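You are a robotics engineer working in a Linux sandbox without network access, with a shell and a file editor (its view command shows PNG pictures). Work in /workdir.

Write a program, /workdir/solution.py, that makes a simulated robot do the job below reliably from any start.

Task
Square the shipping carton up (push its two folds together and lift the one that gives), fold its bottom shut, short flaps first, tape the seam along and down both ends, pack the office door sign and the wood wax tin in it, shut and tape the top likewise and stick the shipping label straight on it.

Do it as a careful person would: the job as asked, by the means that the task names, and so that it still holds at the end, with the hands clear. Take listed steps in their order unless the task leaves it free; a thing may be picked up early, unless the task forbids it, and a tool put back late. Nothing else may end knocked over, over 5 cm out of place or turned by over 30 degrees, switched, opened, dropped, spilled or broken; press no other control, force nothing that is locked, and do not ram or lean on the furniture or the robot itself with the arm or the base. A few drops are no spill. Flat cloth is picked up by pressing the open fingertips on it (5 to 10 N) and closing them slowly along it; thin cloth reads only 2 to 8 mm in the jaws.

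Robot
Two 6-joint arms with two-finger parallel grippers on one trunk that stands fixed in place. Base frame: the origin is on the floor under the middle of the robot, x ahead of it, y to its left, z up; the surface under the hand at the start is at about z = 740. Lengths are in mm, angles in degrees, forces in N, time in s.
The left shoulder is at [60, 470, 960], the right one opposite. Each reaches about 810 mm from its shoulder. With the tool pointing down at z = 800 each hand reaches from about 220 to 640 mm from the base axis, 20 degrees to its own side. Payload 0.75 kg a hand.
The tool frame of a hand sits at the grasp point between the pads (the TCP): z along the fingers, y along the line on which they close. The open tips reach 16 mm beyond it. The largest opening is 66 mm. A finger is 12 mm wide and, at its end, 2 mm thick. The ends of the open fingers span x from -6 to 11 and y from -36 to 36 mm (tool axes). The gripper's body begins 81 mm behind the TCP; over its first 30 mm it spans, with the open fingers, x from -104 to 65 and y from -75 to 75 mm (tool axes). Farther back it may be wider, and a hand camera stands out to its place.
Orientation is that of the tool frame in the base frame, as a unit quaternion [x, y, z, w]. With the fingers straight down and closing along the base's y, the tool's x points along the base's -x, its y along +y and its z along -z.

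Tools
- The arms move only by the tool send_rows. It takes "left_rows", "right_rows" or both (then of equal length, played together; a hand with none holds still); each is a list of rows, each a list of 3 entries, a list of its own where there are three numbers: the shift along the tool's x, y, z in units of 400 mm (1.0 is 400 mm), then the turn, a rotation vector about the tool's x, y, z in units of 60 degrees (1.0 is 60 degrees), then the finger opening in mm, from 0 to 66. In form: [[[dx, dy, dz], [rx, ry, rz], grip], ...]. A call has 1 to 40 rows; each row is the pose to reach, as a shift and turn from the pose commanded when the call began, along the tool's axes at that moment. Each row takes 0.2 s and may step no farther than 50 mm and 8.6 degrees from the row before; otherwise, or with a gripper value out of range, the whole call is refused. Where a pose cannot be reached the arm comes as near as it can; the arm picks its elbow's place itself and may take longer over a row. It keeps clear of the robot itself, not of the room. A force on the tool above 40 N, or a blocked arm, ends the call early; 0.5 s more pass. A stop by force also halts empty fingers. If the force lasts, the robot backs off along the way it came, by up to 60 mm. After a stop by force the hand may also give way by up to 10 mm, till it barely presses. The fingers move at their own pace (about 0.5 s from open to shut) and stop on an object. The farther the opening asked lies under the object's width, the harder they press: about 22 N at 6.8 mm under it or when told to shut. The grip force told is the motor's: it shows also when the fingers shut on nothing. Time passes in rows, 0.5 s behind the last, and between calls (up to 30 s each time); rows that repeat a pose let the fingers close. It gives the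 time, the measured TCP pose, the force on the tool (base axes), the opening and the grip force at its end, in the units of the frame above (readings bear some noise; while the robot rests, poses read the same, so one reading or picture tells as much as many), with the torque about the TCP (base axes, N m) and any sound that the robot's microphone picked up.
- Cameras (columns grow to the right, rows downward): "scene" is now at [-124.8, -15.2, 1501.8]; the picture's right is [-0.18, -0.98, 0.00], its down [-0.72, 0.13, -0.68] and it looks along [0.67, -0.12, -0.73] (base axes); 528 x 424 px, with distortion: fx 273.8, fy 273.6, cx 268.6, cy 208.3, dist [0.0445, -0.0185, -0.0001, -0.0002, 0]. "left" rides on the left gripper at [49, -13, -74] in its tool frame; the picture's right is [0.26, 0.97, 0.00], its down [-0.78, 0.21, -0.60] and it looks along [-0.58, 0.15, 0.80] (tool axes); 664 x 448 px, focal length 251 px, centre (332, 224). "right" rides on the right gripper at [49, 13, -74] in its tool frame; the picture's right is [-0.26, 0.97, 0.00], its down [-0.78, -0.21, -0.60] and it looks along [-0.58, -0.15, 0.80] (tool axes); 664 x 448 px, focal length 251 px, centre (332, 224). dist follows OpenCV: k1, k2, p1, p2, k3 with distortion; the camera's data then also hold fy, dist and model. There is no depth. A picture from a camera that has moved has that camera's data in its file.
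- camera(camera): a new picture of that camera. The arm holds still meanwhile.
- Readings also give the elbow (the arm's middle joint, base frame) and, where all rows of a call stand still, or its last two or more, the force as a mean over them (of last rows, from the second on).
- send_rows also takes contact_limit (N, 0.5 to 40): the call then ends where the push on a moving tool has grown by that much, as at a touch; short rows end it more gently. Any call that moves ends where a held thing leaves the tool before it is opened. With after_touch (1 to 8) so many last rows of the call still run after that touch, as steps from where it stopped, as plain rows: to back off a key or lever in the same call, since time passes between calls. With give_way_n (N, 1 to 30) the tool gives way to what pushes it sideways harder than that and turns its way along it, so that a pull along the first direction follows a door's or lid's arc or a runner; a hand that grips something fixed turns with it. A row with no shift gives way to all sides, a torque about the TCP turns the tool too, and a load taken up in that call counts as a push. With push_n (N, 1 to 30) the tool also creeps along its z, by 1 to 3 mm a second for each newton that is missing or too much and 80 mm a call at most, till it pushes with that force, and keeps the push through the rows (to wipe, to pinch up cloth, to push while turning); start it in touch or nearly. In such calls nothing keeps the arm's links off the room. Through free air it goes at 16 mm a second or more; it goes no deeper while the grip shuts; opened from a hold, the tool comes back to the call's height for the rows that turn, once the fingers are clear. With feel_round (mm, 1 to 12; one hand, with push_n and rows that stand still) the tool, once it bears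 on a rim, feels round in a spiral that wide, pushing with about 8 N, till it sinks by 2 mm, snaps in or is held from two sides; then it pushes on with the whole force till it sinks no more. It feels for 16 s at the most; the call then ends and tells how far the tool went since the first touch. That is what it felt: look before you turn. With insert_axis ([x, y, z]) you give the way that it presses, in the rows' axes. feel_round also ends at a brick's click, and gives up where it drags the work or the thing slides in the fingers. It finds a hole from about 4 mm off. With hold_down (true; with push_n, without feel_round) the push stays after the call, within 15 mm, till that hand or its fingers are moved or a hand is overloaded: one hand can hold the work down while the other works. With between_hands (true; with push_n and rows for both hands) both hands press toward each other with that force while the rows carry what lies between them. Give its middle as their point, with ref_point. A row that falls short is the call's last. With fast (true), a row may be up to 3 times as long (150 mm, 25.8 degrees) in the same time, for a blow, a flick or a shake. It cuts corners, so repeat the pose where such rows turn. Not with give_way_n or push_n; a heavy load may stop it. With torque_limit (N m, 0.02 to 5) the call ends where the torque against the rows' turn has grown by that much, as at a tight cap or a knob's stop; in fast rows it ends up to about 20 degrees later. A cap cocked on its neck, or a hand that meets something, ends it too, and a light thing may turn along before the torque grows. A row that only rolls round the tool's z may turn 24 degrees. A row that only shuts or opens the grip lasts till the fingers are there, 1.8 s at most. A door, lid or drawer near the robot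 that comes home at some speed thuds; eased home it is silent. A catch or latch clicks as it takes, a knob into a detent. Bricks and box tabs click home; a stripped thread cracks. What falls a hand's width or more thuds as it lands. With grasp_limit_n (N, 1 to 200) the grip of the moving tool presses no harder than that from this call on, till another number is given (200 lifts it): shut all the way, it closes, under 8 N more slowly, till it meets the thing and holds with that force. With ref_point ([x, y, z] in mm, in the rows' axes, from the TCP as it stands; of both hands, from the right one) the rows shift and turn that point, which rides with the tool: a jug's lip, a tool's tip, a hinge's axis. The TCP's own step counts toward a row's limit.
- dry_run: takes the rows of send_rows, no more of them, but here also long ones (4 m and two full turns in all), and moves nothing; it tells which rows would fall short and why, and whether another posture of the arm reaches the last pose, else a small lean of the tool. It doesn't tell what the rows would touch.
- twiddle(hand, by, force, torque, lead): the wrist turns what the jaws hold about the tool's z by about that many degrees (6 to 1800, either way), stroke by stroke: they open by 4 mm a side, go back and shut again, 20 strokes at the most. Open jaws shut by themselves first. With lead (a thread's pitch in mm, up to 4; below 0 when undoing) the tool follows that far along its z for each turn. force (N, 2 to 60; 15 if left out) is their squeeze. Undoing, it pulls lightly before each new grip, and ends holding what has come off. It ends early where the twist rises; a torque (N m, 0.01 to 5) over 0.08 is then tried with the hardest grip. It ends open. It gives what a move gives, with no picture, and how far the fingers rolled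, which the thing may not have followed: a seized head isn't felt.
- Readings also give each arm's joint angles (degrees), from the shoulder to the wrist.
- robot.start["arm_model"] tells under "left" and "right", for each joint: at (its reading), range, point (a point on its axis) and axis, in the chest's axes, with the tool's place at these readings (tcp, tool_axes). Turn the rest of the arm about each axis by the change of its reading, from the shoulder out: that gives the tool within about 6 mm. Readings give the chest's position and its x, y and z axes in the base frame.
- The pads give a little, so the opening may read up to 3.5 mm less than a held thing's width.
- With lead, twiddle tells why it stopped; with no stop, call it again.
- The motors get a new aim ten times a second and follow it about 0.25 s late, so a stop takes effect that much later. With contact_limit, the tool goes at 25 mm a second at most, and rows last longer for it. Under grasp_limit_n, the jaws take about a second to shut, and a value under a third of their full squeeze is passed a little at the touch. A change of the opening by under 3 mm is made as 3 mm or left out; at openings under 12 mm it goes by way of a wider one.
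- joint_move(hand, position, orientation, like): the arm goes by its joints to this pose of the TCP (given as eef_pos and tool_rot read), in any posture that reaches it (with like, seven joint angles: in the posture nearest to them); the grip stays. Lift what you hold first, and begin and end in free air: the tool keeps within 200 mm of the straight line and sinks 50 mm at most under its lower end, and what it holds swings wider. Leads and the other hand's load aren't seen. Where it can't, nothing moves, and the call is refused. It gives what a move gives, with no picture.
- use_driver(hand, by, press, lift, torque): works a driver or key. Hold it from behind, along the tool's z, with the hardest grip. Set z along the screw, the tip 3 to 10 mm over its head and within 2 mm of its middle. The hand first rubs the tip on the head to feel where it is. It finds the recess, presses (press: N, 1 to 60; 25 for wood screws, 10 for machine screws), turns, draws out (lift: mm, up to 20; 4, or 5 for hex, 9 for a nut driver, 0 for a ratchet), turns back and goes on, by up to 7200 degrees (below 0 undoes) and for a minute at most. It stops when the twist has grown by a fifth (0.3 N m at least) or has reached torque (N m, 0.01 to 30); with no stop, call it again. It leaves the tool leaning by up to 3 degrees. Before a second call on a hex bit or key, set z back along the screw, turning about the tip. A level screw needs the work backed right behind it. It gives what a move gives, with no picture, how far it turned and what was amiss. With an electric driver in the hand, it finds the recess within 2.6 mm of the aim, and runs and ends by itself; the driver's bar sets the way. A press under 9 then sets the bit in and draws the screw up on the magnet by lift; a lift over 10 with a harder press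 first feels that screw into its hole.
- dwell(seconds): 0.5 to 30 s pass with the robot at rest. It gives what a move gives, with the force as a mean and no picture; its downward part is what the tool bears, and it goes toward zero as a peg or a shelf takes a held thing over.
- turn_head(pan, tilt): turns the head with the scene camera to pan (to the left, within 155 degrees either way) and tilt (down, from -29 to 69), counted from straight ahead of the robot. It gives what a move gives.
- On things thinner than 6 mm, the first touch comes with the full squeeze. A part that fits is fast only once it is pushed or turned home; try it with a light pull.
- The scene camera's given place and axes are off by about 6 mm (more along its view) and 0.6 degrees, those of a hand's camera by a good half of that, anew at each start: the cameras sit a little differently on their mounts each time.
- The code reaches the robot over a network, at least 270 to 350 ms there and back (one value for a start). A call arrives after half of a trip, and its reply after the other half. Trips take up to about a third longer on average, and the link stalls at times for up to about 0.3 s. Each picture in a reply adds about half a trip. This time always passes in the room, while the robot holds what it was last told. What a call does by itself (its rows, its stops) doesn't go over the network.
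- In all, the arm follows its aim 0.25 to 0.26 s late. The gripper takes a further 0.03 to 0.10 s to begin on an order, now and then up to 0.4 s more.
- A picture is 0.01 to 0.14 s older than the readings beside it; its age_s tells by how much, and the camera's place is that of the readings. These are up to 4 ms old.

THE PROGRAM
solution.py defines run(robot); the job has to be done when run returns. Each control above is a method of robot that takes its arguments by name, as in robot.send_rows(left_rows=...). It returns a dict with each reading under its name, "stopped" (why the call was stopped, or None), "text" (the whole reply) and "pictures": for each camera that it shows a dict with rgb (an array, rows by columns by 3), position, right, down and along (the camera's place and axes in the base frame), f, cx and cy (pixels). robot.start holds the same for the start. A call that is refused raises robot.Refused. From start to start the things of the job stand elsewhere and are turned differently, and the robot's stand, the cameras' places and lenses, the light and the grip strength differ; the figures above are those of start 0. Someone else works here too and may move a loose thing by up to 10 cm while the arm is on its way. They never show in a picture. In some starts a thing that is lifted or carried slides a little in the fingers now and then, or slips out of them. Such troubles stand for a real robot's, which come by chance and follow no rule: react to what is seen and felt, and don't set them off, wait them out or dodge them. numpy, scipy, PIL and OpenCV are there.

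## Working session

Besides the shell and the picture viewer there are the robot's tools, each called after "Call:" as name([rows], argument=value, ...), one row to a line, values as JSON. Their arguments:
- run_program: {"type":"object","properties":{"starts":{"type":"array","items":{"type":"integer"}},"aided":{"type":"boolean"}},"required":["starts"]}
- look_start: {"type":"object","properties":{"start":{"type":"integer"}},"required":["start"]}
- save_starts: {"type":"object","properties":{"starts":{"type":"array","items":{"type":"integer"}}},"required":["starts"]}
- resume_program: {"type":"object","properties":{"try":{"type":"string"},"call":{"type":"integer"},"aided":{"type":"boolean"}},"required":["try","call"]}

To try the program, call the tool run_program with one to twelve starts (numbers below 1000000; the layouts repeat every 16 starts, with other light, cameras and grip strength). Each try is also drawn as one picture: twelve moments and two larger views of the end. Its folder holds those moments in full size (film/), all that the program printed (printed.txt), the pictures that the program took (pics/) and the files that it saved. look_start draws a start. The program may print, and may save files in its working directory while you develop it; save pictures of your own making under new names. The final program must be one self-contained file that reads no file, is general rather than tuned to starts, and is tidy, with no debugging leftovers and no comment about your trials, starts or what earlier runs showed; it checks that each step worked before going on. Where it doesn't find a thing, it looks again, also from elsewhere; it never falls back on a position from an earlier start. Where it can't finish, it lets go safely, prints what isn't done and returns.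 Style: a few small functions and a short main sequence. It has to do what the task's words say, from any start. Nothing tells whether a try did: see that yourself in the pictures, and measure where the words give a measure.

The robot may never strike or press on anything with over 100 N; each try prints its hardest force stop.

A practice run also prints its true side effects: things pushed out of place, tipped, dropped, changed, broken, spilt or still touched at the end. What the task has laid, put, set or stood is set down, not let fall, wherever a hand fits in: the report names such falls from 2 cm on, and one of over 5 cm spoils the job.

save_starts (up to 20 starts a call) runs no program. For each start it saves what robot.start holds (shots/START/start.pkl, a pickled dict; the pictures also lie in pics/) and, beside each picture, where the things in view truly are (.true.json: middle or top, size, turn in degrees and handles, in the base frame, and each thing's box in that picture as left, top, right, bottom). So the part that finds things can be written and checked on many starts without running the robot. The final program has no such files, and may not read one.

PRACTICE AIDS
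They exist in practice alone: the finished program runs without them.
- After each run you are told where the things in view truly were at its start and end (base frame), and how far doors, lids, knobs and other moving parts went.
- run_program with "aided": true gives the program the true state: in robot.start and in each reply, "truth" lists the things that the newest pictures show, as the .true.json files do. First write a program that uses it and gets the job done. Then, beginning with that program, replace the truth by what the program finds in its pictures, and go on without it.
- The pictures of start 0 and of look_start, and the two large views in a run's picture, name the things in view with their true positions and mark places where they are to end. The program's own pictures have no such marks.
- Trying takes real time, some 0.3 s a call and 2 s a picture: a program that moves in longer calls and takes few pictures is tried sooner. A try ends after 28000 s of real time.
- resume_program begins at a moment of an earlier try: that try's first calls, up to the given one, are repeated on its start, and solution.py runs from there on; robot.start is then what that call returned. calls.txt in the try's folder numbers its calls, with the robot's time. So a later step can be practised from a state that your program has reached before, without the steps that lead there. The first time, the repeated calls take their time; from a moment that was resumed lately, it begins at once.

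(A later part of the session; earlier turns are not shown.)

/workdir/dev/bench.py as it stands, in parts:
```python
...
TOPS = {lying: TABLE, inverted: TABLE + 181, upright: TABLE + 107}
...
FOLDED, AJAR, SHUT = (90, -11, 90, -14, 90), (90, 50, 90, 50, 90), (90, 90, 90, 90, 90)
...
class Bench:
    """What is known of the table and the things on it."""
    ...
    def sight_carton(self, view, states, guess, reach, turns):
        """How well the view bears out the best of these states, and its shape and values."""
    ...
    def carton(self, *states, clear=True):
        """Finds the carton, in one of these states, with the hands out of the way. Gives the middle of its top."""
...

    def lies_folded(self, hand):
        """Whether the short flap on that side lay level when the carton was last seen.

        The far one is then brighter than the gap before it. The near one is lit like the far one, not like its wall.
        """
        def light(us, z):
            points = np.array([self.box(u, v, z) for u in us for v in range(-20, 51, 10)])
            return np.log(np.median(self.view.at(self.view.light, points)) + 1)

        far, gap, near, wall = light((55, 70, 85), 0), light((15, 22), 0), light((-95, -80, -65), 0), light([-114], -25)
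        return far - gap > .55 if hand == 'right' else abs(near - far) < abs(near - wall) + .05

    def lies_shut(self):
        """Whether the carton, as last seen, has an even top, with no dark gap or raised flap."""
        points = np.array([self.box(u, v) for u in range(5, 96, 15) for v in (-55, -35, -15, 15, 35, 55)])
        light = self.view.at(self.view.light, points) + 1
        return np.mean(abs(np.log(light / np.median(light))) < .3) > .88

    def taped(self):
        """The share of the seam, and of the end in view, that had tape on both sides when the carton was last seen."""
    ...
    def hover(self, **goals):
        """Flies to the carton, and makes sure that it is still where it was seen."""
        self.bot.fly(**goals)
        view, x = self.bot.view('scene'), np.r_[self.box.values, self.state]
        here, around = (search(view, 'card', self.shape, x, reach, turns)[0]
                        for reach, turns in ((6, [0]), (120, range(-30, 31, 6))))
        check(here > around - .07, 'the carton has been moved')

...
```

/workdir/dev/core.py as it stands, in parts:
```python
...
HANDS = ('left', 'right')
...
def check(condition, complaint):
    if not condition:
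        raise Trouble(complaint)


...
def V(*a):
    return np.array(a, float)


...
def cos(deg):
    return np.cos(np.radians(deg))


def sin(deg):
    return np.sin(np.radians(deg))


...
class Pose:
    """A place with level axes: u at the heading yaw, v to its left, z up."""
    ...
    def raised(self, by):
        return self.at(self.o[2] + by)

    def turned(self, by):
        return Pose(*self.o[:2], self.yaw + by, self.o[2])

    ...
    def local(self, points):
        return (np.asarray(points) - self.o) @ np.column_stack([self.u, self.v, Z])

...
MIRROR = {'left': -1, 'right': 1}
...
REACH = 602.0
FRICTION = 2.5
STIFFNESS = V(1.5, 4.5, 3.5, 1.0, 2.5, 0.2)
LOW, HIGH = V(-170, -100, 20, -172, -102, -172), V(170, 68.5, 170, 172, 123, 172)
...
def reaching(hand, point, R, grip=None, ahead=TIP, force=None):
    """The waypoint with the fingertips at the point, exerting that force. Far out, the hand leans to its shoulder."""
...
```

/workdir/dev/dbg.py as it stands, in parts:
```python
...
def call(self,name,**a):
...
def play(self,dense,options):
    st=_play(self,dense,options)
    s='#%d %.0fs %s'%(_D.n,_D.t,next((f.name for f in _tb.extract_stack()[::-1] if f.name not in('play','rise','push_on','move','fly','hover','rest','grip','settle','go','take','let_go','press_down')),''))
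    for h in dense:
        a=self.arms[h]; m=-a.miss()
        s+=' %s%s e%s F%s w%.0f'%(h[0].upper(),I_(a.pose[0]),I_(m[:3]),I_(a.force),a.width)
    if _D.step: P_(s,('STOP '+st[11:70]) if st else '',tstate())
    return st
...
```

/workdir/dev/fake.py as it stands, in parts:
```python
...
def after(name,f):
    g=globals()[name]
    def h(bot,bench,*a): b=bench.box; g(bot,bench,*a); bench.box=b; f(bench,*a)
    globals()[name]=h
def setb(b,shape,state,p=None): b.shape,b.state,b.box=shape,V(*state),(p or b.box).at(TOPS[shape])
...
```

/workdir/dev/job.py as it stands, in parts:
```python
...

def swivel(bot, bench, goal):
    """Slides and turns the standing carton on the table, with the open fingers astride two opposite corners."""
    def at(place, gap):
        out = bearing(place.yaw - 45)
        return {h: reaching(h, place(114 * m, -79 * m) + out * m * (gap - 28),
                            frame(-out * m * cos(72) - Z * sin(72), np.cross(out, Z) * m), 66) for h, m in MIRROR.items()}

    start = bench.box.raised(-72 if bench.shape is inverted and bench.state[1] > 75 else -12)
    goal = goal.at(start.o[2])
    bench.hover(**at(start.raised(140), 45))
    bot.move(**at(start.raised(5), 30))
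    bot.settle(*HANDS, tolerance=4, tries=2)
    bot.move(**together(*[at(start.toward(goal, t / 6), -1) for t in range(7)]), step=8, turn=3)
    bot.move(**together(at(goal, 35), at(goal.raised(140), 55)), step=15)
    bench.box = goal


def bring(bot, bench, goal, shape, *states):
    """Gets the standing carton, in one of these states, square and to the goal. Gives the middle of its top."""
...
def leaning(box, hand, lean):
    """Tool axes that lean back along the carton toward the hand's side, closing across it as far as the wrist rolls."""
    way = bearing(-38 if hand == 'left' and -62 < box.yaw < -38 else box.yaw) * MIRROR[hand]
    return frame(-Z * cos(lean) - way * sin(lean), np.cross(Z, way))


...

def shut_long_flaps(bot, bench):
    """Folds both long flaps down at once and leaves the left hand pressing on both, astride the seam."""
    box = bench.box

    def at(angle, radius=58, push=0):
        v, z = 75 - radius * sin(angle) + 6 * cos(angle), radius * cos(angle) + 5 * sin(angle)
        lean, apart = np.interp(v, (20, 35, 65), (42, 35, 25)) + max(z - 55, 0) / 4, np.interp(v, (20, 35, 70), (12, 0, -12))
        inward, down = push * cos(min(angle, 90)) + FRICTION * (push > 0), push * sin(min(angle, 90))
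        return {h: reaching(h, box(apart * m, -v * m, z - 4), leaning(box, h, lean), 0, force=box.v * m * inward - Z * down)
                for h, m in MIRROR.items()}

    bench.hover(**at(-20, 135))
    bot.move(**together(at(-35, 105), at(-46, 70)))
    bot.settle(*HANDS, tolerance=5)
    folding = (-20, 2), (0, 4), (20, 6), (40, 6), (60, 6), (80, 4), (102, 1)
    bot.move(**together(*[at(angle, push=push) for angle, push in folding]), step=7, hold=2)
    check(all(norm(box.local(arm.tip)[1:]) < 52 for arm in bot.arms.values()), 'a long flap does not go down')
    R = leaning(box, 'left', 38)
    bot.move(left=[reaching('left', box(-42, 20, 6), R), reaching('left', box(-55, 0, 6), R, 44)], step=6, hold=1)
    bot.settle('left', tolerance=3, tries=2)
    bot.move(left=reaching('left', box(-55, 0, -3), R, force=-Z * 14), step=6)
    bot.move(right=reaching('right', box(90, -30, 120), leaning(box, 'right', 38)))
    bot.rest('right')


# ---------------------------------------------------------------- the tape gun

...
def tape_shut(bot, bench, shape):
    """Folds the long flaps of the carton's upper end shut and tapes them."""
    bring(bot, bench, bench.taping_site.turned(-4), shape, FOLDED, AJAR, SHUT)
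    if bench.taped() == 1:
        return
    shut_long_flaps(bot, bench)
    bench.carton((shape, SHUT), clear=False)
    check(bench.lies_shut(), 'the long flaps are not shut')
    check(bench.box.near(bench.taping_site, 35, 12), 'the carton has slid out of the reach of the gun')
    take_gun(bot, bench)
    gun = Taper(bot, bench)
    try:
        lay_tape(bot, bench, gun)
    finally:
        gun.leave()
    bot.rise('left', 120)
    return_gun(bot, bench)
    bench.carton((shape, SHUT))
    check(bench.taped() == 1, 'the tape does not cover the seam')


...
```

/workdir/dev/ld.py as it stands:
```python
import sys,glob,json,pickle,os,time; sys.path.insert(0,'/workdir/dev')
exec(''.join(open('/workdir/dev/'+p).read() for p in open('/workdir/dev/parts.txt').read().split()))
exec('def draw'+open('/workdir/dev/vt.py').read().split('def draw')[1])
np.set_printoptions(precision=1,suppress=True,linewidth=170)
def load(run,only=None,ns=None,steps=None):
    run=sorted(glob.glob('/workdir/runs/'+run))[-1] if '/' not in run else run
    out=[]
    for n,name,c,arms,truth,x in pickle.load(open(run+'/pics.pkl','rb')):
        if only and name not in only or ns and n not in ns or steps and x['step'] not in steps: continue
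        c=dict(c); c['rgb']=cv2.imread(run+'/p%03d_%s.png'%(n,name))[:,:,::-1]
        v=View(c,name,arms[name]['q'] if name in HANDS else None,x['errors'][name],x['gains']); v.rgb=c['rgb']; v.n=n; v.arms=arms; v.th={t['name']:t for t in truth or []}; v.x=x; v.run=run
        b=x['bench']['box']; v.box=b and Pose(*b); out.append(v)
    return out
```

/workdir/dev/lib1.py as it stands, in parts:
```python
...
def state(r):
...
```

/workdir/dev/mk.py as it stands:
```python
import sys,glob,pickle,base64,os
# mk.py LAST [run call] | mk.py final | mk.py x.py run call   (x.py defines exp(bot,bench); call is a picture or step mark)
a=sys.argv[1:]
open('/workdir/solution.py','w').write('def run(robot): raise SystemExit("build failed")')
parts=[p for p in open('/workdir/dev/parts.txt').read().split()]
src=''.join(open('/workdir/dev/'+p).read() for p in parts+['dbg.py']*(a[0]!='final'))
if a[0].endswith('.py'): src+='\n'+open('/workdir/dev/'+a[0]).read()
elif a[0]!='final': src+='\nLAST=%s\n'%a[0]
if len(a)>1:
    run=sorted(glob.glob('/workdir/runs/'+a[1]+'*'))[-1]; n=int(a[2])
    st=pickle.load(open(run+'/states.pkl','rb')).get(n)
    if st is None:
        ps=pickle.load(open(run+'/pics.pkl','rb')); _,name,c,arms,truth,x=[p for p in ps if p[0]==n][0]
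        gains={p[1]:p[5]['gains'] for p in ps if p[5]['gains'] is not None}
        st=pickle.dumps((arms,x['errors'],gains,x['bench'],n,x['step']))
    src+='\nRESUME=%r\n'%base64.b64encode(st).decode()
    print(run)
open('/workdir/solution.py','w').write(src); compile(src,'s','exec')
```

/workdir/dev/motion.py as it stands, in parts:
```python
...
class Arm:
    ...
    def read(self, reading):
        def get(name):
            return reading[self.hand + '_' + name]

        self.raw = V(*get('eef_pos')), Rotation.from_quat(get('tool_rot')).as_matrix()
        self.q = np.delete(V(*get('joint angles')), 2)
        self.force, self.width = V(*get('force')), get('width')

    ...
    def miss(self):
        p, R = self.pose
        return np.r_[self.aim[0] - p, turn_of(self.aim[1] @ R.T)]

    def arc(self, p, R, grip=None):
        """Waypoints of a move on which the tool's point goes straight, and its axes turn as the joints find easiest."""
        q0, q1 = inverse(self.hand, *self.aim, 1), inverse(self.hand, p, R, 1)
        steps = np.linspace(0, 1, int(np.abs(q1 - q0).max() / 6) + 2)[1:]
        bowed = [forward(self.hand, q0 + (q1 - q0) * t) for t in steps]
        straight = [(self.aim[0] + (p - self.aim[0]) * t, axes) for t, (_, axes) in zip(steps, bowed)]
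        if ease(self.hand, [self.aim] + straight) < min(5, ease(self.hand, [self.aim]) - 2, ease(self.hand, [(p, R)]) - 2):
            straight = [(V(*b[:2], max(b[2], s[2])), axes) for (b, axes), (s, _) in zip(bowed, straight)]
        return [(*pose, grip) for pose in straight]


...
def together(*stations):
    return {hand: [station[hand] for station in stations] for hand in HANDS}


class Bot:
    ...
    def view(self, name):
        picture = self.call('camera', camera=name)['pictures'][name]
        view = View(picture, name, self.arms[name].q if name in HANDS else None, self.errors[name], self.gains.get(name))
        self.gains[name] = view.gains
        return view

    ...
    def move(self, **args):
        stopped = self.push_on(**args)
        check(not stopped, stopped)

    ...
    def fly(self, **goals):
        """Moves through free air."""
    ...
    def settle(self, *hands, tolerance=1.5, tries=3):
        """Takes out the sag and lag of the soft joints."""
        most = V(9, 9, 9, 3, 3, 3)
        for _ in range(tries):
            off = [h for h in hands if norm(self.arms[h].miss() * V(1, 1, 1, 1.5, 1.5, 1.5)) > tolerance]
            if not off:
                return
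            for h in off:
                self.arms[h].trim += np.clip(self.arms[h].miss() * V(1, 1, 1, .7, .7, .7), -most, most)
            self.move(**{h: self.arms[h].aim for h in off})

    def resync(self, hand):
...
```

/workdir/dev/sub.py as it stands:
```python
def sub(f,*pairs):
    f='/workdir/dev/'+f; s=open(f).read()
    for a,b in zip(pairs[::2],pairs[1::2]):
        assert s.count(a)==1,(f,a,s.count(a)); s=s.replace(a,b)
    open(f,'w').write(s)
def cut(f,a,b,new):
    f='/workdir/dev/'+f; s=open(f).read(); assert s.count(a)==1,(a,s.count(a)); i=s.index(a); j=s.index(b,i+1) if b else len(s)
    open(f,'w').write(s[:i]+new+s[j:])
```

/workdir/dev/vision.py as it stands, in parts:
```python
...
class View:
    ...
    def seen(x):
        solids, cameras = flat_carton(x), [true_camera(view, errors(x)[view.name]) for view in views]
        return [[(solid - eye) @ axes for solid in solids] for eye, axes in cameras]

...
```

```bash
cd /workdir/dev; cp job.py old/job_087.py; cp bench.py old/bench_087.py; cp motion.py old/motion_087.py
cat > e.py <<'EOF'
from sub import sub,cut
cut('job.py','def shut_long_flaps','# ---------------------------------------------------------------- the tape gun','''def crease_long_flaps(bot, bench, shape):
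    """Bends both long flaps down at once, so that they stay half shut. One that is so already goes first."""
    box = bring(bot, bench, bench.site, shape, FOLDED, AJAR)

    def at(hand, v, z):
        lean, apart = np.interp(v, (20, 35, 65), (42, 35, 25)) + max(z - 55, 0) / 4, np.interp(v, (20, 35, 70), (12, 0, -12))
        return reaching(hand, box(apart * MIRROR[hand], -v * MIRROR[hand], z), leaning(box, hand, lean), 0)

    def both(v, z):
        return {hand: at(hand, v, z) for hand in HANDS}

    arc = [(96, 48)] + [(75 - 50 * sin(a) + 6 * cos(a), 50 * cos(a) + 5 * sin(a) - 4) for a in (*range(0, 91, 15), 98, 98)]
    bench.hover(**both(127, 125))
    bot.move(**together(both(138, 80), both(125, 48)))
    bot.settle(*HANDS, tolerance=5, tries=1)
    for hands in sorted([hand] for hand in HANDS if bench.creased(hand)) + [[h for h in HANDS if not bench.creased(h)]]:
        for station in arc * bool(hands):
            bot.lead(**{hand: at(hand, *station) for hand in hands})
    bot.call('dwell', seconds=4)
    bot.move(**together(both(32, 50), both(70, 140)), step=15)
    bench.carton((shape, FOLDED), (shape, AJAR))
    check(all(map(bench.creased, HANDS)), 'a long flap has sprung back')


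def press_shut(bot, bench):
    """Presses both creased flaps down with the left hand, astride the seam, and keeps it there."""
    box = bench.box

    def at(z, opening, push=0):
        return reaching('left', box(-55, 0, z), leaning(box, 'left', 38), opening, force=-Z * push)

    bench.hover(left=at(130, 66))
    bot.move(left=at(58, 66))
    bot.settle('left', tolerance=3, tries=2)
    bot.move(left=[at(32, 66), at(16, 66, 8)], step=6)
    for push in 15, 18, 21:
        bot.move(left=at(-3, 44, push), step=6, hold=1)
        if box.local(bot.left.tip)[2] < 5:
            break


''')
sub('job.py','''    bring(bot, bench, bench.taping_site.turned(-4), shape, FOLDED, AJAR, SHUT)
    if bench.taped() == 1:
        return
    shut_long_flaps(bot, bench)
''','''    bench.carton((shape, FOLDED), (shape, AJAR), (shape, SHUT))
    if bench.taped() == 1:
        return
    if not all(map(bench.creased, HANDS)):
        crease_long_flaps(bot, bench, shape)
    bring(bot, bench, bench.taping_site.turned(-4), shape, AJAR, SHUT)
    press_shut(bot, bench)
''',
'def swivel(bot, bench, goal):','def swivel(bot, bench, goal, depth):',
"    start = bench.box.raised(-72 if bench.shape is inverted and bench.state[1] > 75 else -12)\n","    start = bench.box.raised(-depth)\n",
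"            swivel(bot, bench, goal)\n","            swivel(bot, bench, goal, 72 if shape is inverted and states == (SHUT,) else 12)\n")
sub('motion.py','''    def arc(self, p, R, grip=None):''','''    def learn(self):
        """Takes the present miss out of the later moves."""
        most = V(9, 9, 9, 3, 3, 3)
        self.trim += np.clip(self.miss() * V(1, 1, 1, .7, .7, .7), -most, most)

    def arc(self, p, R, grip=None):''',
'''        most = V(9, 9, 9, 3, 3, 3)
        for _ in range(tries):''','''        for _ in range(tries):''',
'''                self.arms[h].trim += np.clip(self.arms[h].miss() * V(1, 1, 1, .7, .7, .7), -most, most)
            self.move(**{h: self.arms[h].aim for h in off})
''','''                self.arms[h].learn()
            self.move(**{h: self.arms[h].aim for h in off})

    def lead(self, **goals):
        """Moves a short way against a load, and makes up for the soft joints' lag from there on."""
        self.move(step=7, **goals)
        for h in goals:
            self.arms[h].learn()
''')
cut('bench.py','    def lies_folded','    def lies_shut','''    def light(self, us, vs, z=0):
        """How bright (as a logarithm) these places on the carton were when it was last seen."""
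        return np.log(np.median(self.view.at(self.view.light, np.array([self.box(u, v, z) for u in us for v in vs]))) + 1)

    def lies_folded(self, hand):
        """Whether the short flap on that side lay level when the carton was last seen.

        The far one is then brighter than the gap before it. The near one is lit like the far one, not like its wall.
        """
        vs = range(-20, 51, 10)
        far, gap, near = (self.light(us, vs) for us in ((55, 70, 85), (15, 22), (-95, -80, -65)))
        return far - gap > .55 if hand == 'right' else abs(near - far) < abs(near - self.light([-114], vs, -25)) + .05

    def creased(self, hand):
        """Whether the long flap on that side leaned far inward. The near one then hides the short flaps' dark gap."""
        vs = range(-45, -14, 5)
        return self.state[3] > 38 if hand == 'left' else self.light((55, 70, 85), vs) - self.light((15, 22), vs) < .3

''')
sub('core.py','FRICTION = 2.5\n','')
sub('dbg.py',"'go','take'","'go','lead','take'")
EOF
python3 e.py; grep -n FRICTION *.py | grep -v "^e.py"
cat > a.py <<'EOF'
from ld import *
import re
class B(Bench):
    def __init__(s): pass
b=B()
import sys
for run in sorted(sum((glob.glob('/workdir/runs/%s_*'%p) for p in sys.argv[1:]),[])):
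    log=open(run+'/log.txt').read().splitlines(); ns={}
    for i,l in enumerate(log[:-1]):
        m=re.match(r'#(\d+) pic scene',l)
        if m and 'CARTON' in log[i+1]: ns[int(m.group(1))]=log[i+1]
    for v in load(run,['scene'],list(ns),[8,16]):
        if v.arms['left']['aim'][0][1]<400: continue
        shape=inverted if v.x['step']==8 else upright; k='bottom' if v.x['step']==8 else 'top'
        t=[v.th.get('shipping carton %s %s flap'%(w,k),{}).get('now',np.nan) for w in ('back','front')]
        r=[b.sight_carton(v,[(shape,s)],v.box.values,30,range(-10,11,5)) for s in (FOLDED,AJAR,SHUT)]
        best=max(r,key=lambda o:o[0]); x=best[2]; b.view=v; b.state=x[3:]; b.box=Pose(*x[:3],TOPS[shape]); vs=range(-45,-14,5)
        print(run[-11:],v.n,'true',V(*t).round(),' '.join('%.2f'%o[0] for o in r),x[[4,6]].round(),'near %.2f'%(b.light((55,70,85),vs)-b.light((15,22),vs)))
EOF
python3 a.py 080 081
```

```text
/080_start0 232 true [-7. nan] 0.97 0.53 0.77 [-7. -8.] near 1.08
/080_start0 241 true [-7. nan] 0.93 0.52 0.79 [-8. -6.] near 1.06
/080_start0 317 true [90. nan] 0.50 0.90 0.92 [90. 90.] near -0.01
080_start13 212 true [-7. nan] 0.83 0.56 0.66 [-8. -7.] near 2.03
080_start13 221 true [-7. nan] 0.90 0.57 0.71 [-9. -6.] near 1.82
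080_start13 243 true [52. 23.] 0.14 0.34 0.13 [71. 51.] near -0.49
080_start13 253 true [51. 23.] 0.54 0.86 0.85 [51. 50.] near 0.01
080_start13 262 true [51. 22.] 0.60 0.74 0.75 [90. 90.] near -0.01
080_start15 184 true [-7. nan] 0.97 0.59 0.78 [-7. -7.] near 1.36
080_start15 194 true [-7. nan] 0.91 0.59 0.76 [-7. -5.] near 1.27
080_start15 270 true [90. 90.] 0.62 0.88 0.92 [90. 90.] near -0.02
080_start15 399 true [nan -7.] 0.97 0.57 0.73 [-7. -5.] near 1.55
080_start15 408 true [nan -7.] 0.94 0.50 0.75 [-7. -7.] near 1.48
080_start15 482 true [nan 90.] 0.62 0.90 0.95 [90. 90.] near -0.02
/080_start8 217 true [-7. nan] 0.93 0.51 0.75 [-7. -8.] near 2.19
/080_start8 227 true [-7. nan] 0.89 0.69 0.72 [-8. -7.] near 2.05
/080_start8 301 true [90. nan] 0.38 0.91 0.94 [90. 90.] near 0.00
/080_start8 452 true [nan -7.] 0.91 0.53 0.69 [-7. -6.] near 1.99
/080_start8 461 true [nan -5.] 0.93 0.65 0.70 [ -5. -10.] near 2.25
/080_start8 534 true [nan 90.] 0.57 0.89 0.90 [90. 87.] near -0.03
/081_start1 195 true [-8. nan] 0.90 0.50 0.75 [-8. -7.] near 1.91
/081_start1 204 true [-8. nan] 0.92 0.52 0.78 [-9. -5.] near 1.63
/081_start1 281 true [90. nan] 0.70 0.93 0.97 [90. 90.] near -0.01
/081_start1 446 true [nan -9.] 0.98 0.56 0.75 [-12.  -6.] near 1.34
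/081_start1 454 true [ nan -10.] 0.97 0.55 0.73 [-12.  -9.] near 1.55
/081_start1 463 true [nan -9.] 0.97 0.52 0.71 [-9. -6.] near 1.44
/081_start1 539 true [nan 90.] 0.61 0.90 0.96 [90. 88.] near -0.03
081_start13 225 true [-9. nan] 0.85 0.46 0.64 [-12.  -8.] near 1.91
081_start13 235 true [-9. nan] 0.92 0.58 0.73 [-10.  -6.] near 2.00
081_start13 259 true [-1. nan] 0.31 0.42 0.35 [62. 50.] near 0.01
/081_start3 239 true [-11.  nan] 0.90 0.67 0.73 [-12.  -9.] near 1.99
/081_start3 249 true [ 6. nan] 0.91 0.57 0.67 [ 4. -5.] near 1.09
/081_start3 286 true [53. nan] 0.40 0.96 0.87 [51. 53.] near 0.00
/081_start3 295 true [53. 53.] 0.37 0.94 0.87 [50. 53.] near -0.00
/081_start5 206 true [-9. nan] 0.87 0.70 0.70 [-9. -7.] near 1.55
/081_start5 215 true [-10.  nan] 0.88 0.56 0.71 [-10.  -7.] near 1.56
/081_start5 290 true [90. nan] 0.43 0.83 0.84 [90. 90.] near -0.01
/081_start5 296 true [90. nan] 0.43 0.76 0.84 [90. 90.] near -0.01
/081_start5 304 true [90. 90.] 0.38 0.85 0.87 [90. 90.] near -0.00
/081_start7 189 true [-8. nan] 0.96 0.51 0.75 [-11.  -6.] near 1.45
/081_start7 199 true [-8. nan] 0.92 0.61 0.77 [-14.  -4.] near 1.44
/081_start7 275 true [90. nan] 0.52 0.87 0.92 [90. 90.] near -0.00
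/081_start7 427 true [nan -9.] 0.95 0.52 0.72 [-9. -6.] near 1.63
/081_start7 437 true [nan -9.] 0.95 0.57 0.73 [-12.  -9.] near 1.64
/081_start7 514 true [nan 90.] 0.57 0.84 0.91 [90. 90.] near -0.01
```

```bash
cd /workdir/dev; sed -i 's/self.light((15, 22), vs) < .3/self.light((15, 22), vs) < .5/' bench.py; cat fk.sh; sh fk.sh 2>&1 | tail -8; python3 mk.py 9 081_start13 224; ls ../runs/081_start13 | head -5; head -c 300 ../runs/081_start13/calls.txt
```

```text
cd /workdir/dev; (python3 fake.py 0 1 2 3 4 5 6 7 > /tmp/f1 2>&1 & python3 fake.py 8 9 10 11 12 13 14 15 > /tmp/f2 2>&1; wait); cat /tmp/f1 /tmp/f2 | sed "s/'//g; s/  */ /g; s/: //g" | paste -sd' ' | sed 's/ \([0-9]* edge\)/\n\1/g' | cut -c1-330
0 edge 236.0 Traceback (most recent call last):  File "/workdir/dev/fake.py", line 75, in <module>  trystep(bot,b,*args)  ~~~~^^^^^^^^^^^^^  File "/workdir/dev/fake.py", line 50, in h  def h(bot,bench,*a)b=bench.box; g(bot,bench,*a); bench.box=b; f(bench,*a)  ~^^^^^^^^^^^^^^  File "<string>", line 1316, in fold_short_flap  File 
8 edge 288.0 Traceback (most recent call last):  File "/workdir/dev/fake.py", line 75, in <module>  trystep(bot,b,*args)  ~~~~^^^^^^^^^^^^^  File "/workdir/dev/fake.py", line 50, in h  def h(bot,bench,*a)b=bench.box; g(bot,bench,*a); bench.box=b; f(bench,*a)  ~^^^^^^^^^^^^^^  File "<string>", line 1316, in fold_short_flap  File 
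/workdir/runs/081_start13
calls.txt
film
film.png
log.txt
p002_left.png
1 1.4 s turn_head
2 1.7 s camera
3 2.3 s camera
4 3.5 s joint_move
5 4.6 s joint_move
6 7.9 s send_rows
7 8.4 s camera
8 13.3 s send_rows
9 17.6 s send_rows
10 20.6 s send_rows
11 21.1 s camera
12 21.6 s camera
13 26.9 s send_rows
14 29.3 s send_rows
15 29.6 s camera
16 30.1 s camera
17 34.2 s send_
```

```bash
cd /workdir/dev; cat fake.py; sed -i "/P_('   depth', depth)/d" job.py; python3 mk.py 9 081_start13 224
```

```text
# offline check of reach, joint margins and row limits over the 16 layouts, with perfect perception
import sys,glob,json,traceback,collections
exec(''.join(open('/workdir/dev/'+p).read() for p in open('/workdir/dev/parts.txt').read().split()))
np.set_printoptions(precision=1,suppress=True,linewidth=170)
DB=json.load(open('/workdir/dev/layouts.json'))
def truths(d):
    th={}
    for f in glob.glob(d+'/pics/000*.true.json'):
        for x in json.load(open(f))['things']: th[x['name']]=x
    return th
def where(): return next((f.name for f in traceback.extract_stack()[::-1] if f.name not in('where','reply','rise','send_rows','joint_move','call','play','push_on','move','fly','hover','rest','grip','settle','go','take','let_go','resync','close_in','<lambda>')),'')
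def why(h,p,R):
    q=inverse(h,p,R,1); o=[(spare_reach(h,p,R)/2,'reach'),(q[4]-8,'straight')]+[(q[k]-LOW[k],'q%d-'%k) for k in range(6)]+[(HIGH[k]-q[k],'q%d+'%k) for k in range(6)]
    v,n=min(o); return v,n+'@%d'%p[2]
class Fake:
    class Refused(Exception): pass
    def __init__(s):
        s.pose={h:REST[h] for h in HANDS}; s.w=dict(left=66,right=66); s.worst=collections.defaultdict(lambda:(99,'')); s.t=0; s.start=s.reply()
    def reply(s,stopped=None):
        r=dict(stopped=stopped,text=''); s.t+=.85
        for h in HANDS:
            p,R=s.pose[h]; r.update({h+'_eef_pos':p,h+'_tool_rot':Rotation.from_matrix(R).as_quat(),h+'_joint angles':np.insert(inverse(h,p,R,1),2,0),h+'_force':[0,0,0],h+'_width':max(s.w[h],3)})
        return r
    def send_rows(s,**a):
        s.t+=.2*len(a.get('left_rows') or a['right_rows'])
        for h in HANDS:
            if h+'_rows' in a:
                p,R=s.pose[h]; last=np.zeros(3),np.zeros(3); P=[(p,R)]
                for d,r,g in a[h+'_rows']:
                    d,r=V(*d)*400,V(*r)*60
                    if norm(d-last[0])>50 or max(norm(r-last[1]),norm(turn_of(turn_by(last[1]).T@turn_by(r))))>8.6: print('   ROW',where(),h,norm(d-last[0]),norm(r-last[1]))
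                    last=d,r; P.append((p+R@d,R@turn_by(r))); s.w[h]=g
                    if 'contact_limit' in a and (P[-1][0]+TIP*P[-1][1][:,2])[2]<744: P[-1]=(P[-1][0]+Z*(744-(P[-1][0]+TIP*P[-1][1][:,2])[2]),P[-1][1]); s.pose[h]=P[-1]; return s.reply('touch')
                s.pose[h]=P[-1]; k=where()+':'+h[0]; s.worst[k]=min(s.worst[k],min(why(h,*p) for p in P[1:]),(ease(h,P[1:])+.01,'flip'))
        return s.reply()
    def joint_move(s,hand,position,orientation,like): s.pose[hand]=V(*position),Rotation.from_quat(orientation).as_matrix(); return s.reply()
    def dry_run(s,**a): return dict(text='')
    def dwell(s,seconds): s.t+=seconds; return s.reply()
Bot.view=lambda s,n:None
def take(s,bot): bot.grip(**{s.hand:0}); s.held=True
Thing.take=take; Thing.still_held=lambda s,b:s.held
Bench.find=lambda s,t,v=None:(v is None and t is not s.gun and s.bot.rest(),t.place)[1]
Bench.close_in=lambda s,t,hover:(s.bot.fly(**{t.hand:hover(t.place)}),t.place)[1]
Bench.hover=lambda s,**g:s.bot.fly(**g)
Bench.carton=lambda s,*a,clear=True,**k:(clear and s.bot.rest(),s.box)[1]
Bench.free_spot=lambda s,t:Pose(400 if t is s.sign else 300,340 if t is s.tin else 290,0)
P_=lambda *a:None; sight_grip=lambda *a:None; look=lambda *a:None
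def after(name,f):
    g=globals()[name]
    def h(bot,bench,*a): b=bench.box; g(bot,bench,*a); bench.box=b; f(bench,*a)
    globals()[name]=h
def setb(b,shape,state,p=None): b.shape,b.state,b.box=shape,V(*state),(p or b.box).at(TOPS[shape])
after("drag",lambda b,g:setb(b,lying,[2],g))
after('square_up',lambda b:setb(b,lying,[65]))
after('stand_up',lambda b:setb(b,inverted,(65,0,0,0,0),b.site))
after('carry',lambda b,g,*a:setb(b,b.shape,OPEN,g))
after('fold_short_flap',lambda b,*a:setb(b,b.shape,FOLDED))
after('lay_tape',lambda b,*a:setb(b,b.shape,SHUT))
after('swivel',lambda b,g:setb(b,b.shape,b.state,g))
after('roll_over',lambda b,g:setb(b,upright,OPEN,g))
Bench.holds=lambda s,t:(s.glance("left",s.box(0,0,-90)),True)[1]; Thing.sight=lambda s,*a:s.place; Bench.taped=lambda s:float(s.state[1]==90); Bench.lies_shut=lambda s:True; Bench.lies_folded=lambda s,h:True; Bench.labelled=lambda s:s.label.style and Pose(*s.box(0,33)[:2],s.box.yaw,s.box.o[2]); label_twist=lambda *a:0
_ck=check
def check(c,m): _ck(c or m in('the tape does not take','the short flap has sprung back'),m)
_sl=bring
def bring(bot,b,goal,shape,*st): b.box=b.box.at(TOPS[shape]); return _sl(bot,b,goal,shape,*st)
_to=turn_over
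def turn_over(bot,b): _to(bot,b); b.box=b.box.at(TOPS[upright])
tot=collections.defaultdict(list)
for s in [int(x) for x in sys.argv[1:]] or range(16):
    f=Fake(); bot=Bot(f); b=Bench(bot); b.edge,L=DB[s]; far=max(b.edge-265,0); b.site, b.taping_site = Pose(340 + far, -90, -35), Pose(340 + far, -130 - .6 * far, -41 - .11 * far)
    for t,x in zip(b.things,L): t.place=Pose(*x)
    setb(b,lying,[2],Pose(*L[4]))
    print(s,'edge',b.edge)
    for name,step,*args in plan(b)[2:]:
        try: step(bot,b,*args)
        except Trouble as t: print('   TROUBLE',name,t)
    print('   %.0fs'%f.t,' '.join('%s=%d(%s)'%(k,round(v[0]),v[1]) for k,v in f.worst.items() if v[0]<4))
/workdir/runs/081_start13
```

Call:
resume_program(try="081_start13", call=224, aided=true)

```text
start 13: the program ran to its end; ended at 825 s after 106 calls; force stops 1, the hardest at 40 N; side effects: none; picture: runs/088_start13/film.png
truly, at the start (base frame, mm): shipping carton middle [469.0, -147.0, 742.0], turned -75.0 degrees; office door sign middle [474.0, 88.0, 752.0], turned 19.0 degrees; shipping carton inside top [426.0, -158.0, 818.0], turned -75.0 degrees; wood wax tin middle [444.0, 184.0, 753.0], turned 113.0 degrees; shipping label middle [640.0, 133.0, 815.0], turned -108.0 degrees; shipping carton left bottom flap middle [378.0, -135.0, 748.0], turned to 0.0 degrees (shut 90.0, open 0.0); shipping carton front bottom flap middle [383.0, -170.0, 742.0], turned to 0.0 degrees (shut 90.0, open 0.0); shipping carton left wall middle [460.0, -113.0, 748.0], turned to 2.0 degrees (shut 90.0, open 0.0); shipping carton back bottom flap middle [421.0, -315.0, 751.0], turned to 0.0 degrees (shut 90.0, open 0.0); shipping carton left top flap middle [542.0, -92.0, 748.0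], turned to 0.0 degrees (shut 90.0, open 0.0); shipping carton front top flap middle [555.0, -125.0, 742.0], turned to 0.0 degrees (shut 90.0, open 0.0); shipping carton back wall middle [507.0, -292.0, 751.0], turned to 178.0 degrees (shut 90.0, open 0.0); shipping carton back top flap middle [593.0, -270.0, 751.0], turned to 0.0 degrees (shut 90.0, open 0.0)
truly, at the end (base frame, mm): shipping carton middle [466.0, -117.0, 866.0], turned 133.0 degrees; office door sign middle [571.0, 331.0, 752.0], turned 0.0 degrees; shipping carton inside top [410.0, -169.0, 911.0], turned 133.0 degrees; wood wax tin middle [401.0, 329.0, 753.0], turned 150.0 degrees; shipping label middle [640.0, 133.0, 815.0], turned -108.0 degrees; shipping carton back wall middle [350.0, -218.0, 866.0], turned to 92.0 degrees (shut 90.0, open 0.0); shipping carton back bottom flap middle [378.0, -192.0, 917.0], turned to 90.2 degrees (shut 90.0, open 0.0); shipping carton left bottom flap middle [459.0, -221.0, 913.0], turned to 90.2 degrees (shut 90.0, open 0.0); shipping carton left wall middle [484.0, -250.0, 866.0], turned to 88.0 degrees (shut 90.0, open 0.0); shipping carton back top flap middle [351.0, -217.0, 778.0], turned to 1.1 degrees (shut 90.0, open 0.0); shipping carton right bottom flap middle [357.0, -114.0, 913.0], turned to 90.1 degrees (shut 90.0, open 0.0); shipping carton front bottom flap middle [438.0, -143.0, 917.0], turned to 90.3 degrees (shut 90.0, open 0.0); shipping carton left top flap middle [484.0, -250.0, 782.0], turned to 0.0 degrees (shut 90.0, open 0.0)
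truly, parts that move: shipping carton left bottom flap turns from 90 (shut) to 0 (open) degrees: 0 at the start, -2.2 to 147.9 on the way, 90.2 at the end; shipping carton front bottom flap turns from 90 (shut) to 0 (open) degrees: 0 at the start, -20.7 to 90.3 on the way, 90.3 at the end; shipping carton left wall turns from 90 (shut) to 0 (open) degrees: 2 at the start, 2 to 135 on the way, 88 at the end; shipping carton back bottom flap turns from 90 (shut) to 0 (open) degrees: 0 at the start, -21.9 to 90.3 on the way, 90.2 at the end; shipping carton left top flap turns from 90 (shut) to 0 (open) degrees: 0 at the start, 0 to 0 on the way, 0 at the end; shipping carton front top flap turns from 90 (shut) to 0 (open) degrees: 0 at the start, -0.9 to 4 on the way, 0.5 at the end; shipping carton back wall turns from 90 (shut) to 0 (open) degrees: 178 at the start, 45 to 178 on the way, 92 at the end; shipping carton back top flap turns from 90 (shut) to 0 (open) degrees: 0 at the start, -1.5 to 3.1 on the way, 1.1 at the end
step 9 825s
```

```bash
cd /workdir/dev; cat p.sh; sed -n 1,62p ../runs/088_start13/log.txt | sed 's/ lbf=[0-9]*//; s/ rbf=[0-9]*//; s/ lw=[0-9]*//; s/ [Bf]tf=[-0-9]*//g; s/ tNone//' | cut -c1-200
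```

```text
# p.sh run_start from to: log lines between two call numbers
r=$(ls -d /workdir/runs/$1* | head -1); awk -v a=$2 -v b=$3 '/^#[0-9]/{n=substr($1,2)+0} n>=a&&n<=b' $r/log.txt | sed 's/  */ /g' | grep -v "${5:-pic }" | cut -c1-${4:-190}
=== 8 shut and tape the bottom #224 0s
#225 pic scene
   CARTON inverted 0.84 [402 -88 -30 90 -12 90 -8 90] err [4 -2 0] Bbf=-9 C[437 -20 866] y150 t90
   TAPED 0.0 [0 1 0 0 0 -9 -9 -3 -2 -2 -1 -1 -1 0 0 -1 0 0 0 0 -1] mid [99 99 99 99 99 99]
#226 pic scene
   CARTON inverted 0.84 [403 -88 -31 90 -13 90 -8 90] err [5 -2 -1] Bbf=-9 C[437 -20 866] y150 t90
#227 564s crease_long_flaps L[348 236 1056] e[-3 4 -8] F[-2 2 -2] w0 R[338 -201 1050] e[0 -4 -7] F[-4 -2 0] w0  Bbf=-9 C[437 -20 866] y150 t90 fbf=-8
#228 570s crease_long_flaps L[456 45 1045] e[-1 3 -13] F[-2 3 -2] w0 R[337 -200 1051] e[0 -3 -7] F[-2 -1 -1] w0  Bbf=-9 C[437 -20 866] y150 t90 fbf=-8
#229 571s crease_long_flaps L[468 23 1046] e[0 2 -12] F[-3 4 -1] w0 R[338 -200 1050] e[0 -3 -8] F[-3 -1 -1] w0  Bbf=-9 C[437 -20 866] y150 t90 fbf=-8
#230 pic scene
#231 574s crease_long_flaps L[471 21 971] e[0 4 -13] F[-5 4 -1] w0 R[335 -194 979] e[0 -1 -5] F[1 0 1] w0  Bbf=-9 C[437 -20 866] y150 t90 fbf=-8
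#232 575s crease_long_flaps L[470 15 980] e[-1 -2 -3] F[-4 5 -2] w0 R[335 -194 978] e[0 -1 -6] F[2 0 -1] w0  Bbf=-9 C[437 -20 866] y150 t90 fbf=-8
#233 577s crease_long_flaps L[461 -5 980] e[5 3 -3] F[-4 6 -1] w0 R[348 -173 982] e[-1 -5 -2] F[-4 -3 1] w0  Bbf=-3 C[438 -20 866] y150 t90 fbf=-4
#234 578s crease_long_flaps L[455 -16 981] e[7 5 0] F[-3 8 -1] w0 R[358 -155 981] e[1 0 -1] F[-5 -5 1] w0  Bbf=9 C[439 -18 866] y153 t90 fbf=7
#235 579s crease_long_flaps L[446 -27 982] e[5 4 1] F[0 8 0] w0 R[366 -149 979] e[2 -5 -2] F[-6 -7 0] w0  Bbf=18 C[433 -19 867] y157 t90 fbf=14
#236 581s crease_long_flaps L[441 -36 975] e[11 4 -1] F[5 1 5] w0 R[373 -136 977] e[-2 0 0] F[-7 -9 3] w0  Bbf=25 C[435 -14 866] y157 t90 fbf=27
#237 582s crease_long_flaps L[426 -46 969] e[6 2 -1] F[7 -1 5] w0 R[382 -124 971] e[-3 4 2] F[-9 -8 3] w0  Bbf=40 C[436 -12 866] y155 t90 fbf=48
#238 584s crease_long_flaps L[405 -60 958] e[-8 -6 -1] F[7 -3 3] w0 R[394 -122 963] e[1 1 3] F[-6 -6 6] w0  Bbf=54 C[435 -10 866] y155 t90 fbf=68
#239 585s crease_long_flaps L[396 -63 949] e[-8 -7 2] F[6 -4 4] w0 R[398 -115 949] e[-3 5 2] F[-6 -5 4] w0  Bbf=72 C[435 -10 866] y155 t90 fbf=76
#240 586s crease_long_flaps L[392 -63 935] e[-8 -5 1] F[5 -5 4] w0 R[400 -112 935] e[-6 6 1] F[-8 -2 6] w0  Bbf=89 C[435 -10 866] y155 t90 fbf=87
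#241 588s crease_long_flaps L[392 -61 931] e[-7 -4 4] F[2 -5 5] w0 R[401 -112 934] e[-5 7 6] F[-7 0 11] w0  Bbf=90 C[435 -9 866] y155 t90 fbf=90
#242 589s crease_long_flaps L[392 -61 931] e[-7 -4 4] F[0 -3 5] w0 R[402 -111 933] e[-5 8 6] F[-11 0 17] w0  Bbf=90 C[436 -8 866] y155 t90 fbf=90
#244 597s crease_long_flaps L[444 -26 1047] e[6 2 -25] F[0 0 -2] w0 R[389 -168 1042] e[22 -20 -30] F[1 1 -1] w0  Bbf=53 C[448 -28 866] y157 t90 fbf=52
#245 603s carton L[346 191 1064] e[0 -4 -10] F[2 -3 2] w0 R[236 -477 1068] e[1 1 -2] F[2 0 3] w0  Bbf=53 C[448 -28 866] y157 t90 fbf=52
#246 609s carton L[247 413 1069] e[0 -1 -2] F[1 0 1] w0 R[230 -490 1068] e[0 0 -2] F[2 1 1] w0  Bbf=53 C[448 -28 866] y157 t90
#247 610s carton L[239 430 1068] e[-1 0 -2] F[2 0 1] w0 R[230 -490 1068] e[0 0 -2] F[2 1 1] w0  Bbf=53 C[448 -28 866] y157 t90
#248 pic scene
   CARTON inverted 0.71 [431 -103 -22 96 50 90 50 90] err [13 -5 1] Bbf=53 C[448 -28 866] y157 t90
   CARTON inverted 0.71 [431 -103 -22 96 50 90 50 90] err [13 -5 1] Bbf=53 C[448 -28 866] y157 t90
   CARTON inverted 0.26 [536 -109 -109 91 -11 90 -14 90] err [118 -11 -86] Bbf=53 C[448 -28 866] y157 t90
   CARTON inverted 0.75 [428 -102 -22 94 50 90 50 90] err [10 -4 1] Bbf=53 C[448 -28 866] y157 t90
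   CARTON inverted 0.71 [431 -103 -22 96 50 90 50 90] err [13 -5 1] Bbf=53 C[448 -28 866] y157 t90
   CARTON inverted 0.28 [596 -133 1 92 50 90 50 90] err [178 -35 24] Bbf=53 C[448 -28 866] y157 t90
#249 pic scene
   CARTON inverted 0.76 [423 -100 -22 90 90 90 90 90] err [5 -2 1] Bbf=53 C[448 -28 866] y157 t90
#250 619s swivel L[340 41 1053] e[1 4 -11] F[-3 5 -2] w66 R[470 -275 1056] e[0 -4 -9] F[-4 -1 -2] w66  Bbf=53 C[448 -28 866] y157 t90 fbf=52
#251 621s swivel L[341 40 1053] e[1 3 -11] F[-3 4 -1] w66 R[507 -240 1053] e[0 -4 -11] F[-7 -2 -2] w66  Bbf=53 C[448 -28 866] y157 t90 fbf=52
#252 pic scene
#253 623s swivel L[346 24 925] e[1 1 -4] F[1 0 0] w66 R[502 -225 925] e[1 -2 -5] F[0 0 1] w66  Bbf=53 C[448 -28 866] y157 t90 fbf=52
#254 624s swivel L[345 24 923] e[-1 1 -6] F[1 -1 0] w66 R[500 -223 924] e[-1 0 -5] F[-1 -1 0] w66  Bbf=53 C[448 -28 866] y157 t90 fbf=52
#255 625s swivel L[344 23 923] e[-1 0 -7] F[1 -2 -1] w66 R[500 -222 924] e[-1 0 -5] F[2 1 1] w66  Bbf=53 C[448 -28 866] y157 t90 fbf=52
#256 630s swivel L[395 -56 921] e[-4 0 -3] F[-5 7 0] w66 R[418 -286 922] e[0 0 -2] F[4 1 0] w66  Bbf=52 C[466 -117 866] y132 t90 fbf=52
#257 634s swivel L[404 -4 1047] e[-1 -5 -16] F[0 -1 -1] w66 R[411 -339 1060] e[0 2 -4] F[0 0 -2] w66  Bbf=52 C[466 -118 866] y132 t90 fbf=52
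#258 640s carton L[239 430 1067] e[-1 0 -3] F[1 0 2] w66 R[230 -490 1068] e[0 0 -2] F[1 -1 1] w66  Bbf=52 C[466 -118 866] y132 t90 fbf=52
#259 pic scene
   CARTON inverted 0.80 [412 -170 -48 89 51 90 50 90] err [3 -1 0] Bbf=52 C[466 -118 866] y132 t90 fbf=52
#260 647s press_shut L[294 187 1057] e[-2 3 -10] F[-2 3 -1] w66  Bbf=52 C[466 -118 866] y132 t90 fbf=52
#261 653s press_shut L[356 -69 1049] e[1 3 -14] F[-3 5 -2] w66  Bbf=52 C[466 -118 866] y132 t90 fbf=52
#262 655s press_shut L[369 -120 1046] e[2 2 -16] F[-3 6 -2] w66  Bbf=52 C[466 -118 866] y132 t90 fbf=52
#263 pic scene
#264 657s press_shut L[369 -121 983] e[2 2 -8] F[1 0 2] w66  Bbf=52 C[466 -118 866] y132 t90 fbf=52
#265 658s press_shut L[368 -122 984] e[1 2 -7] F[-3 7 -1] w66  Bbf=52 C[466 -118 866] y132 t90 fbf=52
#266 659s press_shut L[366 -124 986] e[-1 -1 -6] F[-2 5 -1] w66  Bbf=52 C[466 -118 866] y132 t90 fbf=52
#267 663s press_shut L[364 -124 943] e[-1 -4 15] F[0 1 7] w66  Bbf=76 C[465 -118 867] y132 t90 fbf=78
#268 665s press_shut L[363 -123 932] e[2 -9 42] F[-1 2 17] w43  Bbf=90 C[466 -116 866] y133 t90 fbf=90
#269 pic scene
   CARTON inverted 0.64 [410 -167 -47 87 90 90 90 90] err [1 1 0] Bbf=90 C[466 -116 866] y133 t90 fbf=90
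   CARTON inverted 0.64 [410 -167 -47 87 90 90 90 90] err [1 1 0] Bbf=90 C[466 -116 866] y133 t90 fbf=90
#270 pic scene
   SIGHT tape gun scene 0.80 [553 -610 0] None
#271 672s close_in R[384 -563 951] e[-4 5 -7] F[-3 2 0] w60  Bbf=90 C[466 -116 866] y132 t90 fbf=90
#272 677s close_in R[503 -626 864] e[-7 1 -9] F[-2 1 1] w60  Bbf=90 C[466 -116 866] y132 t90 fbf=90
```

```bash
cd /workdir/dev; grep -n "STOP\|TROUBLE\|TAPED\|GRIP" ../runs/088_start13/log.txt | cut -c1-200; grep "STOP" ../runs/081_start13/log.txt | cut -c1-160; grep "roller" ../runs/088_start13/log.txt | cut -c1-140
cat > e.py <<'EOF'
from sub import sub,cut
sub('job.py','(*range(0, 91, 15), 98, 98)','(*range(0, 91, 15), 100)',
"    bot.move(**together(both(32, 50), both(70, 140)), step=15)\n","    bot.fly(**both(60, 150))\n")
sub('fake.py',"after('swivel',lambda b,g:","after('crease_long_flaps',lambda b,*a:setb(b,b.shape,AJAR))\nafter('swivel',lambda b,g,*a:",
"Bench.lies_shut=lambda s:True;","Bench.lies_shut=lambda s:True; Bench.creased=lambda s,h:s.state[1]>38;",
"'the short flap has sprung back')","'the short flap has sprung back','a long flap has sprung back','the short flap does not go down')",
"'go','take'","'go','lead','take'")
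EOF
python3 e.py; sh fk.sh
```

```text
4:   TAPED 0.0 [0 1 0 0 0 -9 -9 -3 -2 -2 -1 -1 -1 0 0 -1 0 0 0 0 -1] mid [99 99 99 99 99 99]
77:   GRIP [ 49.9 -45.7  -5.8  -0.4  -0.5  -1.4] [ 0.1 -2.2 -2.3]
146:   GRIP [ 53.3 -44.4  -7.8  -1.6  -2.4  -1.1] [ 1.2  1.1 -1.5]
157:   TAPED 1.0 [28 32 31 31 32 32 32 31 32 32 31 32 31 31 33 19 18 16 17 15 10] mid [-2 -1 -3 -3 -2 -1]
#168 391s fold_short_flap R[497 -148 925] e[1 3 8] F[2 0 -2] w0 STOP row 29 (right hand): the force on the tool passed its limit Bbf=-17 Btf=2 C[460 0 867] y166
   roller [155 -38 135] [151 -2 -45] true [149 4 -48] slope 135 box [0 -1 -1] F[-5 -5 -6] w22 
   roller [122 -38 135 -7] [121 1 -44] true [124 7 -55] slope 135 box [0 -1 -1] F[12 4 -4] w22  rip
   roller [122 -20 131 -7] [118 0 -25] true [123 6 -38] slope 131 box [0 -1 -1] F[9 2 -5] w22  rip
   roller [122 0 126 -7] [117 2 -2] true [124 10 -16] slope 125 box [0 -2 -1] F[10 4 -5] w22  rip
   roller [122 12 126 -7] [115 1 6] true [124 6 -10] slope 125 box [0 -2 -1] F[7 0 -7] w23 
   roller [122 20 126 -7] [104 3 22] true [107 9 12] slope 128 box [0 -1 -1] F[1 -1 -6] w22  rip
   roller [80 6 108 0 -5] [88 1 5] true [77 6 8] slope 112 box [0 -1 -1] F[3 3 7] w23  rip
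   roller [40 5 80 0 -5] [50 4 11] true [41 1 10] slope 81 box [0 -1 -1] F[1 3 8] w22  rip, rip
   roller [0 11 75 0 -5] [13 -5 10] true [9 -6 9] slope 75 box [1 -2 -1] F[1 -1 5] w22  rip
   roller [-45 10 68 0 -5] [-28 -4 10] true [-28 -8 9] slope 66 box [0 -1 -1] F[2 -3 5] w22  rip, rip
   roller [-80 10 56 0 -5] [-61 -1 8] true [-59 -4 9] slope 53 box [0 -1 -1] F[4 -3 3] w22  rip, rip
   roller [-105 8 43 0 -5] [-89 -1 4] true [-84 -7 9] slope 38 box [0 -1 -1] F[5 -2 2] w22  rip
   roller [-118 4 42 0 -5] [-100 3 2] true [-93 -4 10] slope 36 box [0 -1 -1] F[4 -3 2] w22  rip
   roller [-128 4 42 0 -5] [-111 0 1] true [-104 -6 10] slope 36 box [0 -1 -1] F[5 -3 3] w22 
   roller [-138 4 42 0 -5] [-132 -6 -11] true [-134 -12 -11] slope 41 box [0 -1 -1] F[2 -3 -5] w22 
   roller [-138 -15 35] [-127 2 -21] true [-128 -3 -21] slope 33 box [0 -1 -1] F[3 -4 -5] w22 
   roller [-124 -17 29 7] [-111 4 -18] true [-128 -2 -34] slope 33 box [0 -1 0] F[-7 1 -3] w23  rip
   roller [-124 -36 29 7] [-111 1 -34] true [-130 -7 -51] slope 33 box [2 -1 0] F[-7 0 -2] w23  rip
   roller [-124 -55 29 7] [-111 -1 -54] true [-128 -8 -70] slope 33 box [2 -1 0] F[-8 0 -1] w23 
0 edge 236.0  1289s set_down:l=3(straight@757)
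1 edge 244.0  1277s set_down:l=3(straight@757)
2 edge 226.0  1292s set_down:l=3(straight@757)
3 edge 274.0  1292s pick_up:l=4(q1+@761) set_down:l=3(straight@758)
4 edge 236.0  1279s set_down:l=3(straight@757)
5 edge 272.0  1292s set_down:l=3(straight@757)
6 edge 320.0  1299s pick_up:l=4(q1+@760) set_down:l=3(straight@757)
7 edge 234.0  1283s set_down:l=3(straight@757)
8 edge 288.0  1273s set_down:l=3(straight@757) take_gun:r=4(straight@792)
9 edge 226.0  1281s set_down:l=3(straight@757)
10 edge 298.0  1289s set_down:l=3(straight@758)
11 edge 230.0  1250s 
12 edge 232.0  1278s set_down:l=3(straight@758)
13 edge 328.0  1285s set_down:l=3(straight@757) hold_aside:l=3(q1+@812)
14 edge 222.0  1285s set_down:l=3(straight@758)
15 edge 224.0  1280s set_down:l=3(straight@757)
```

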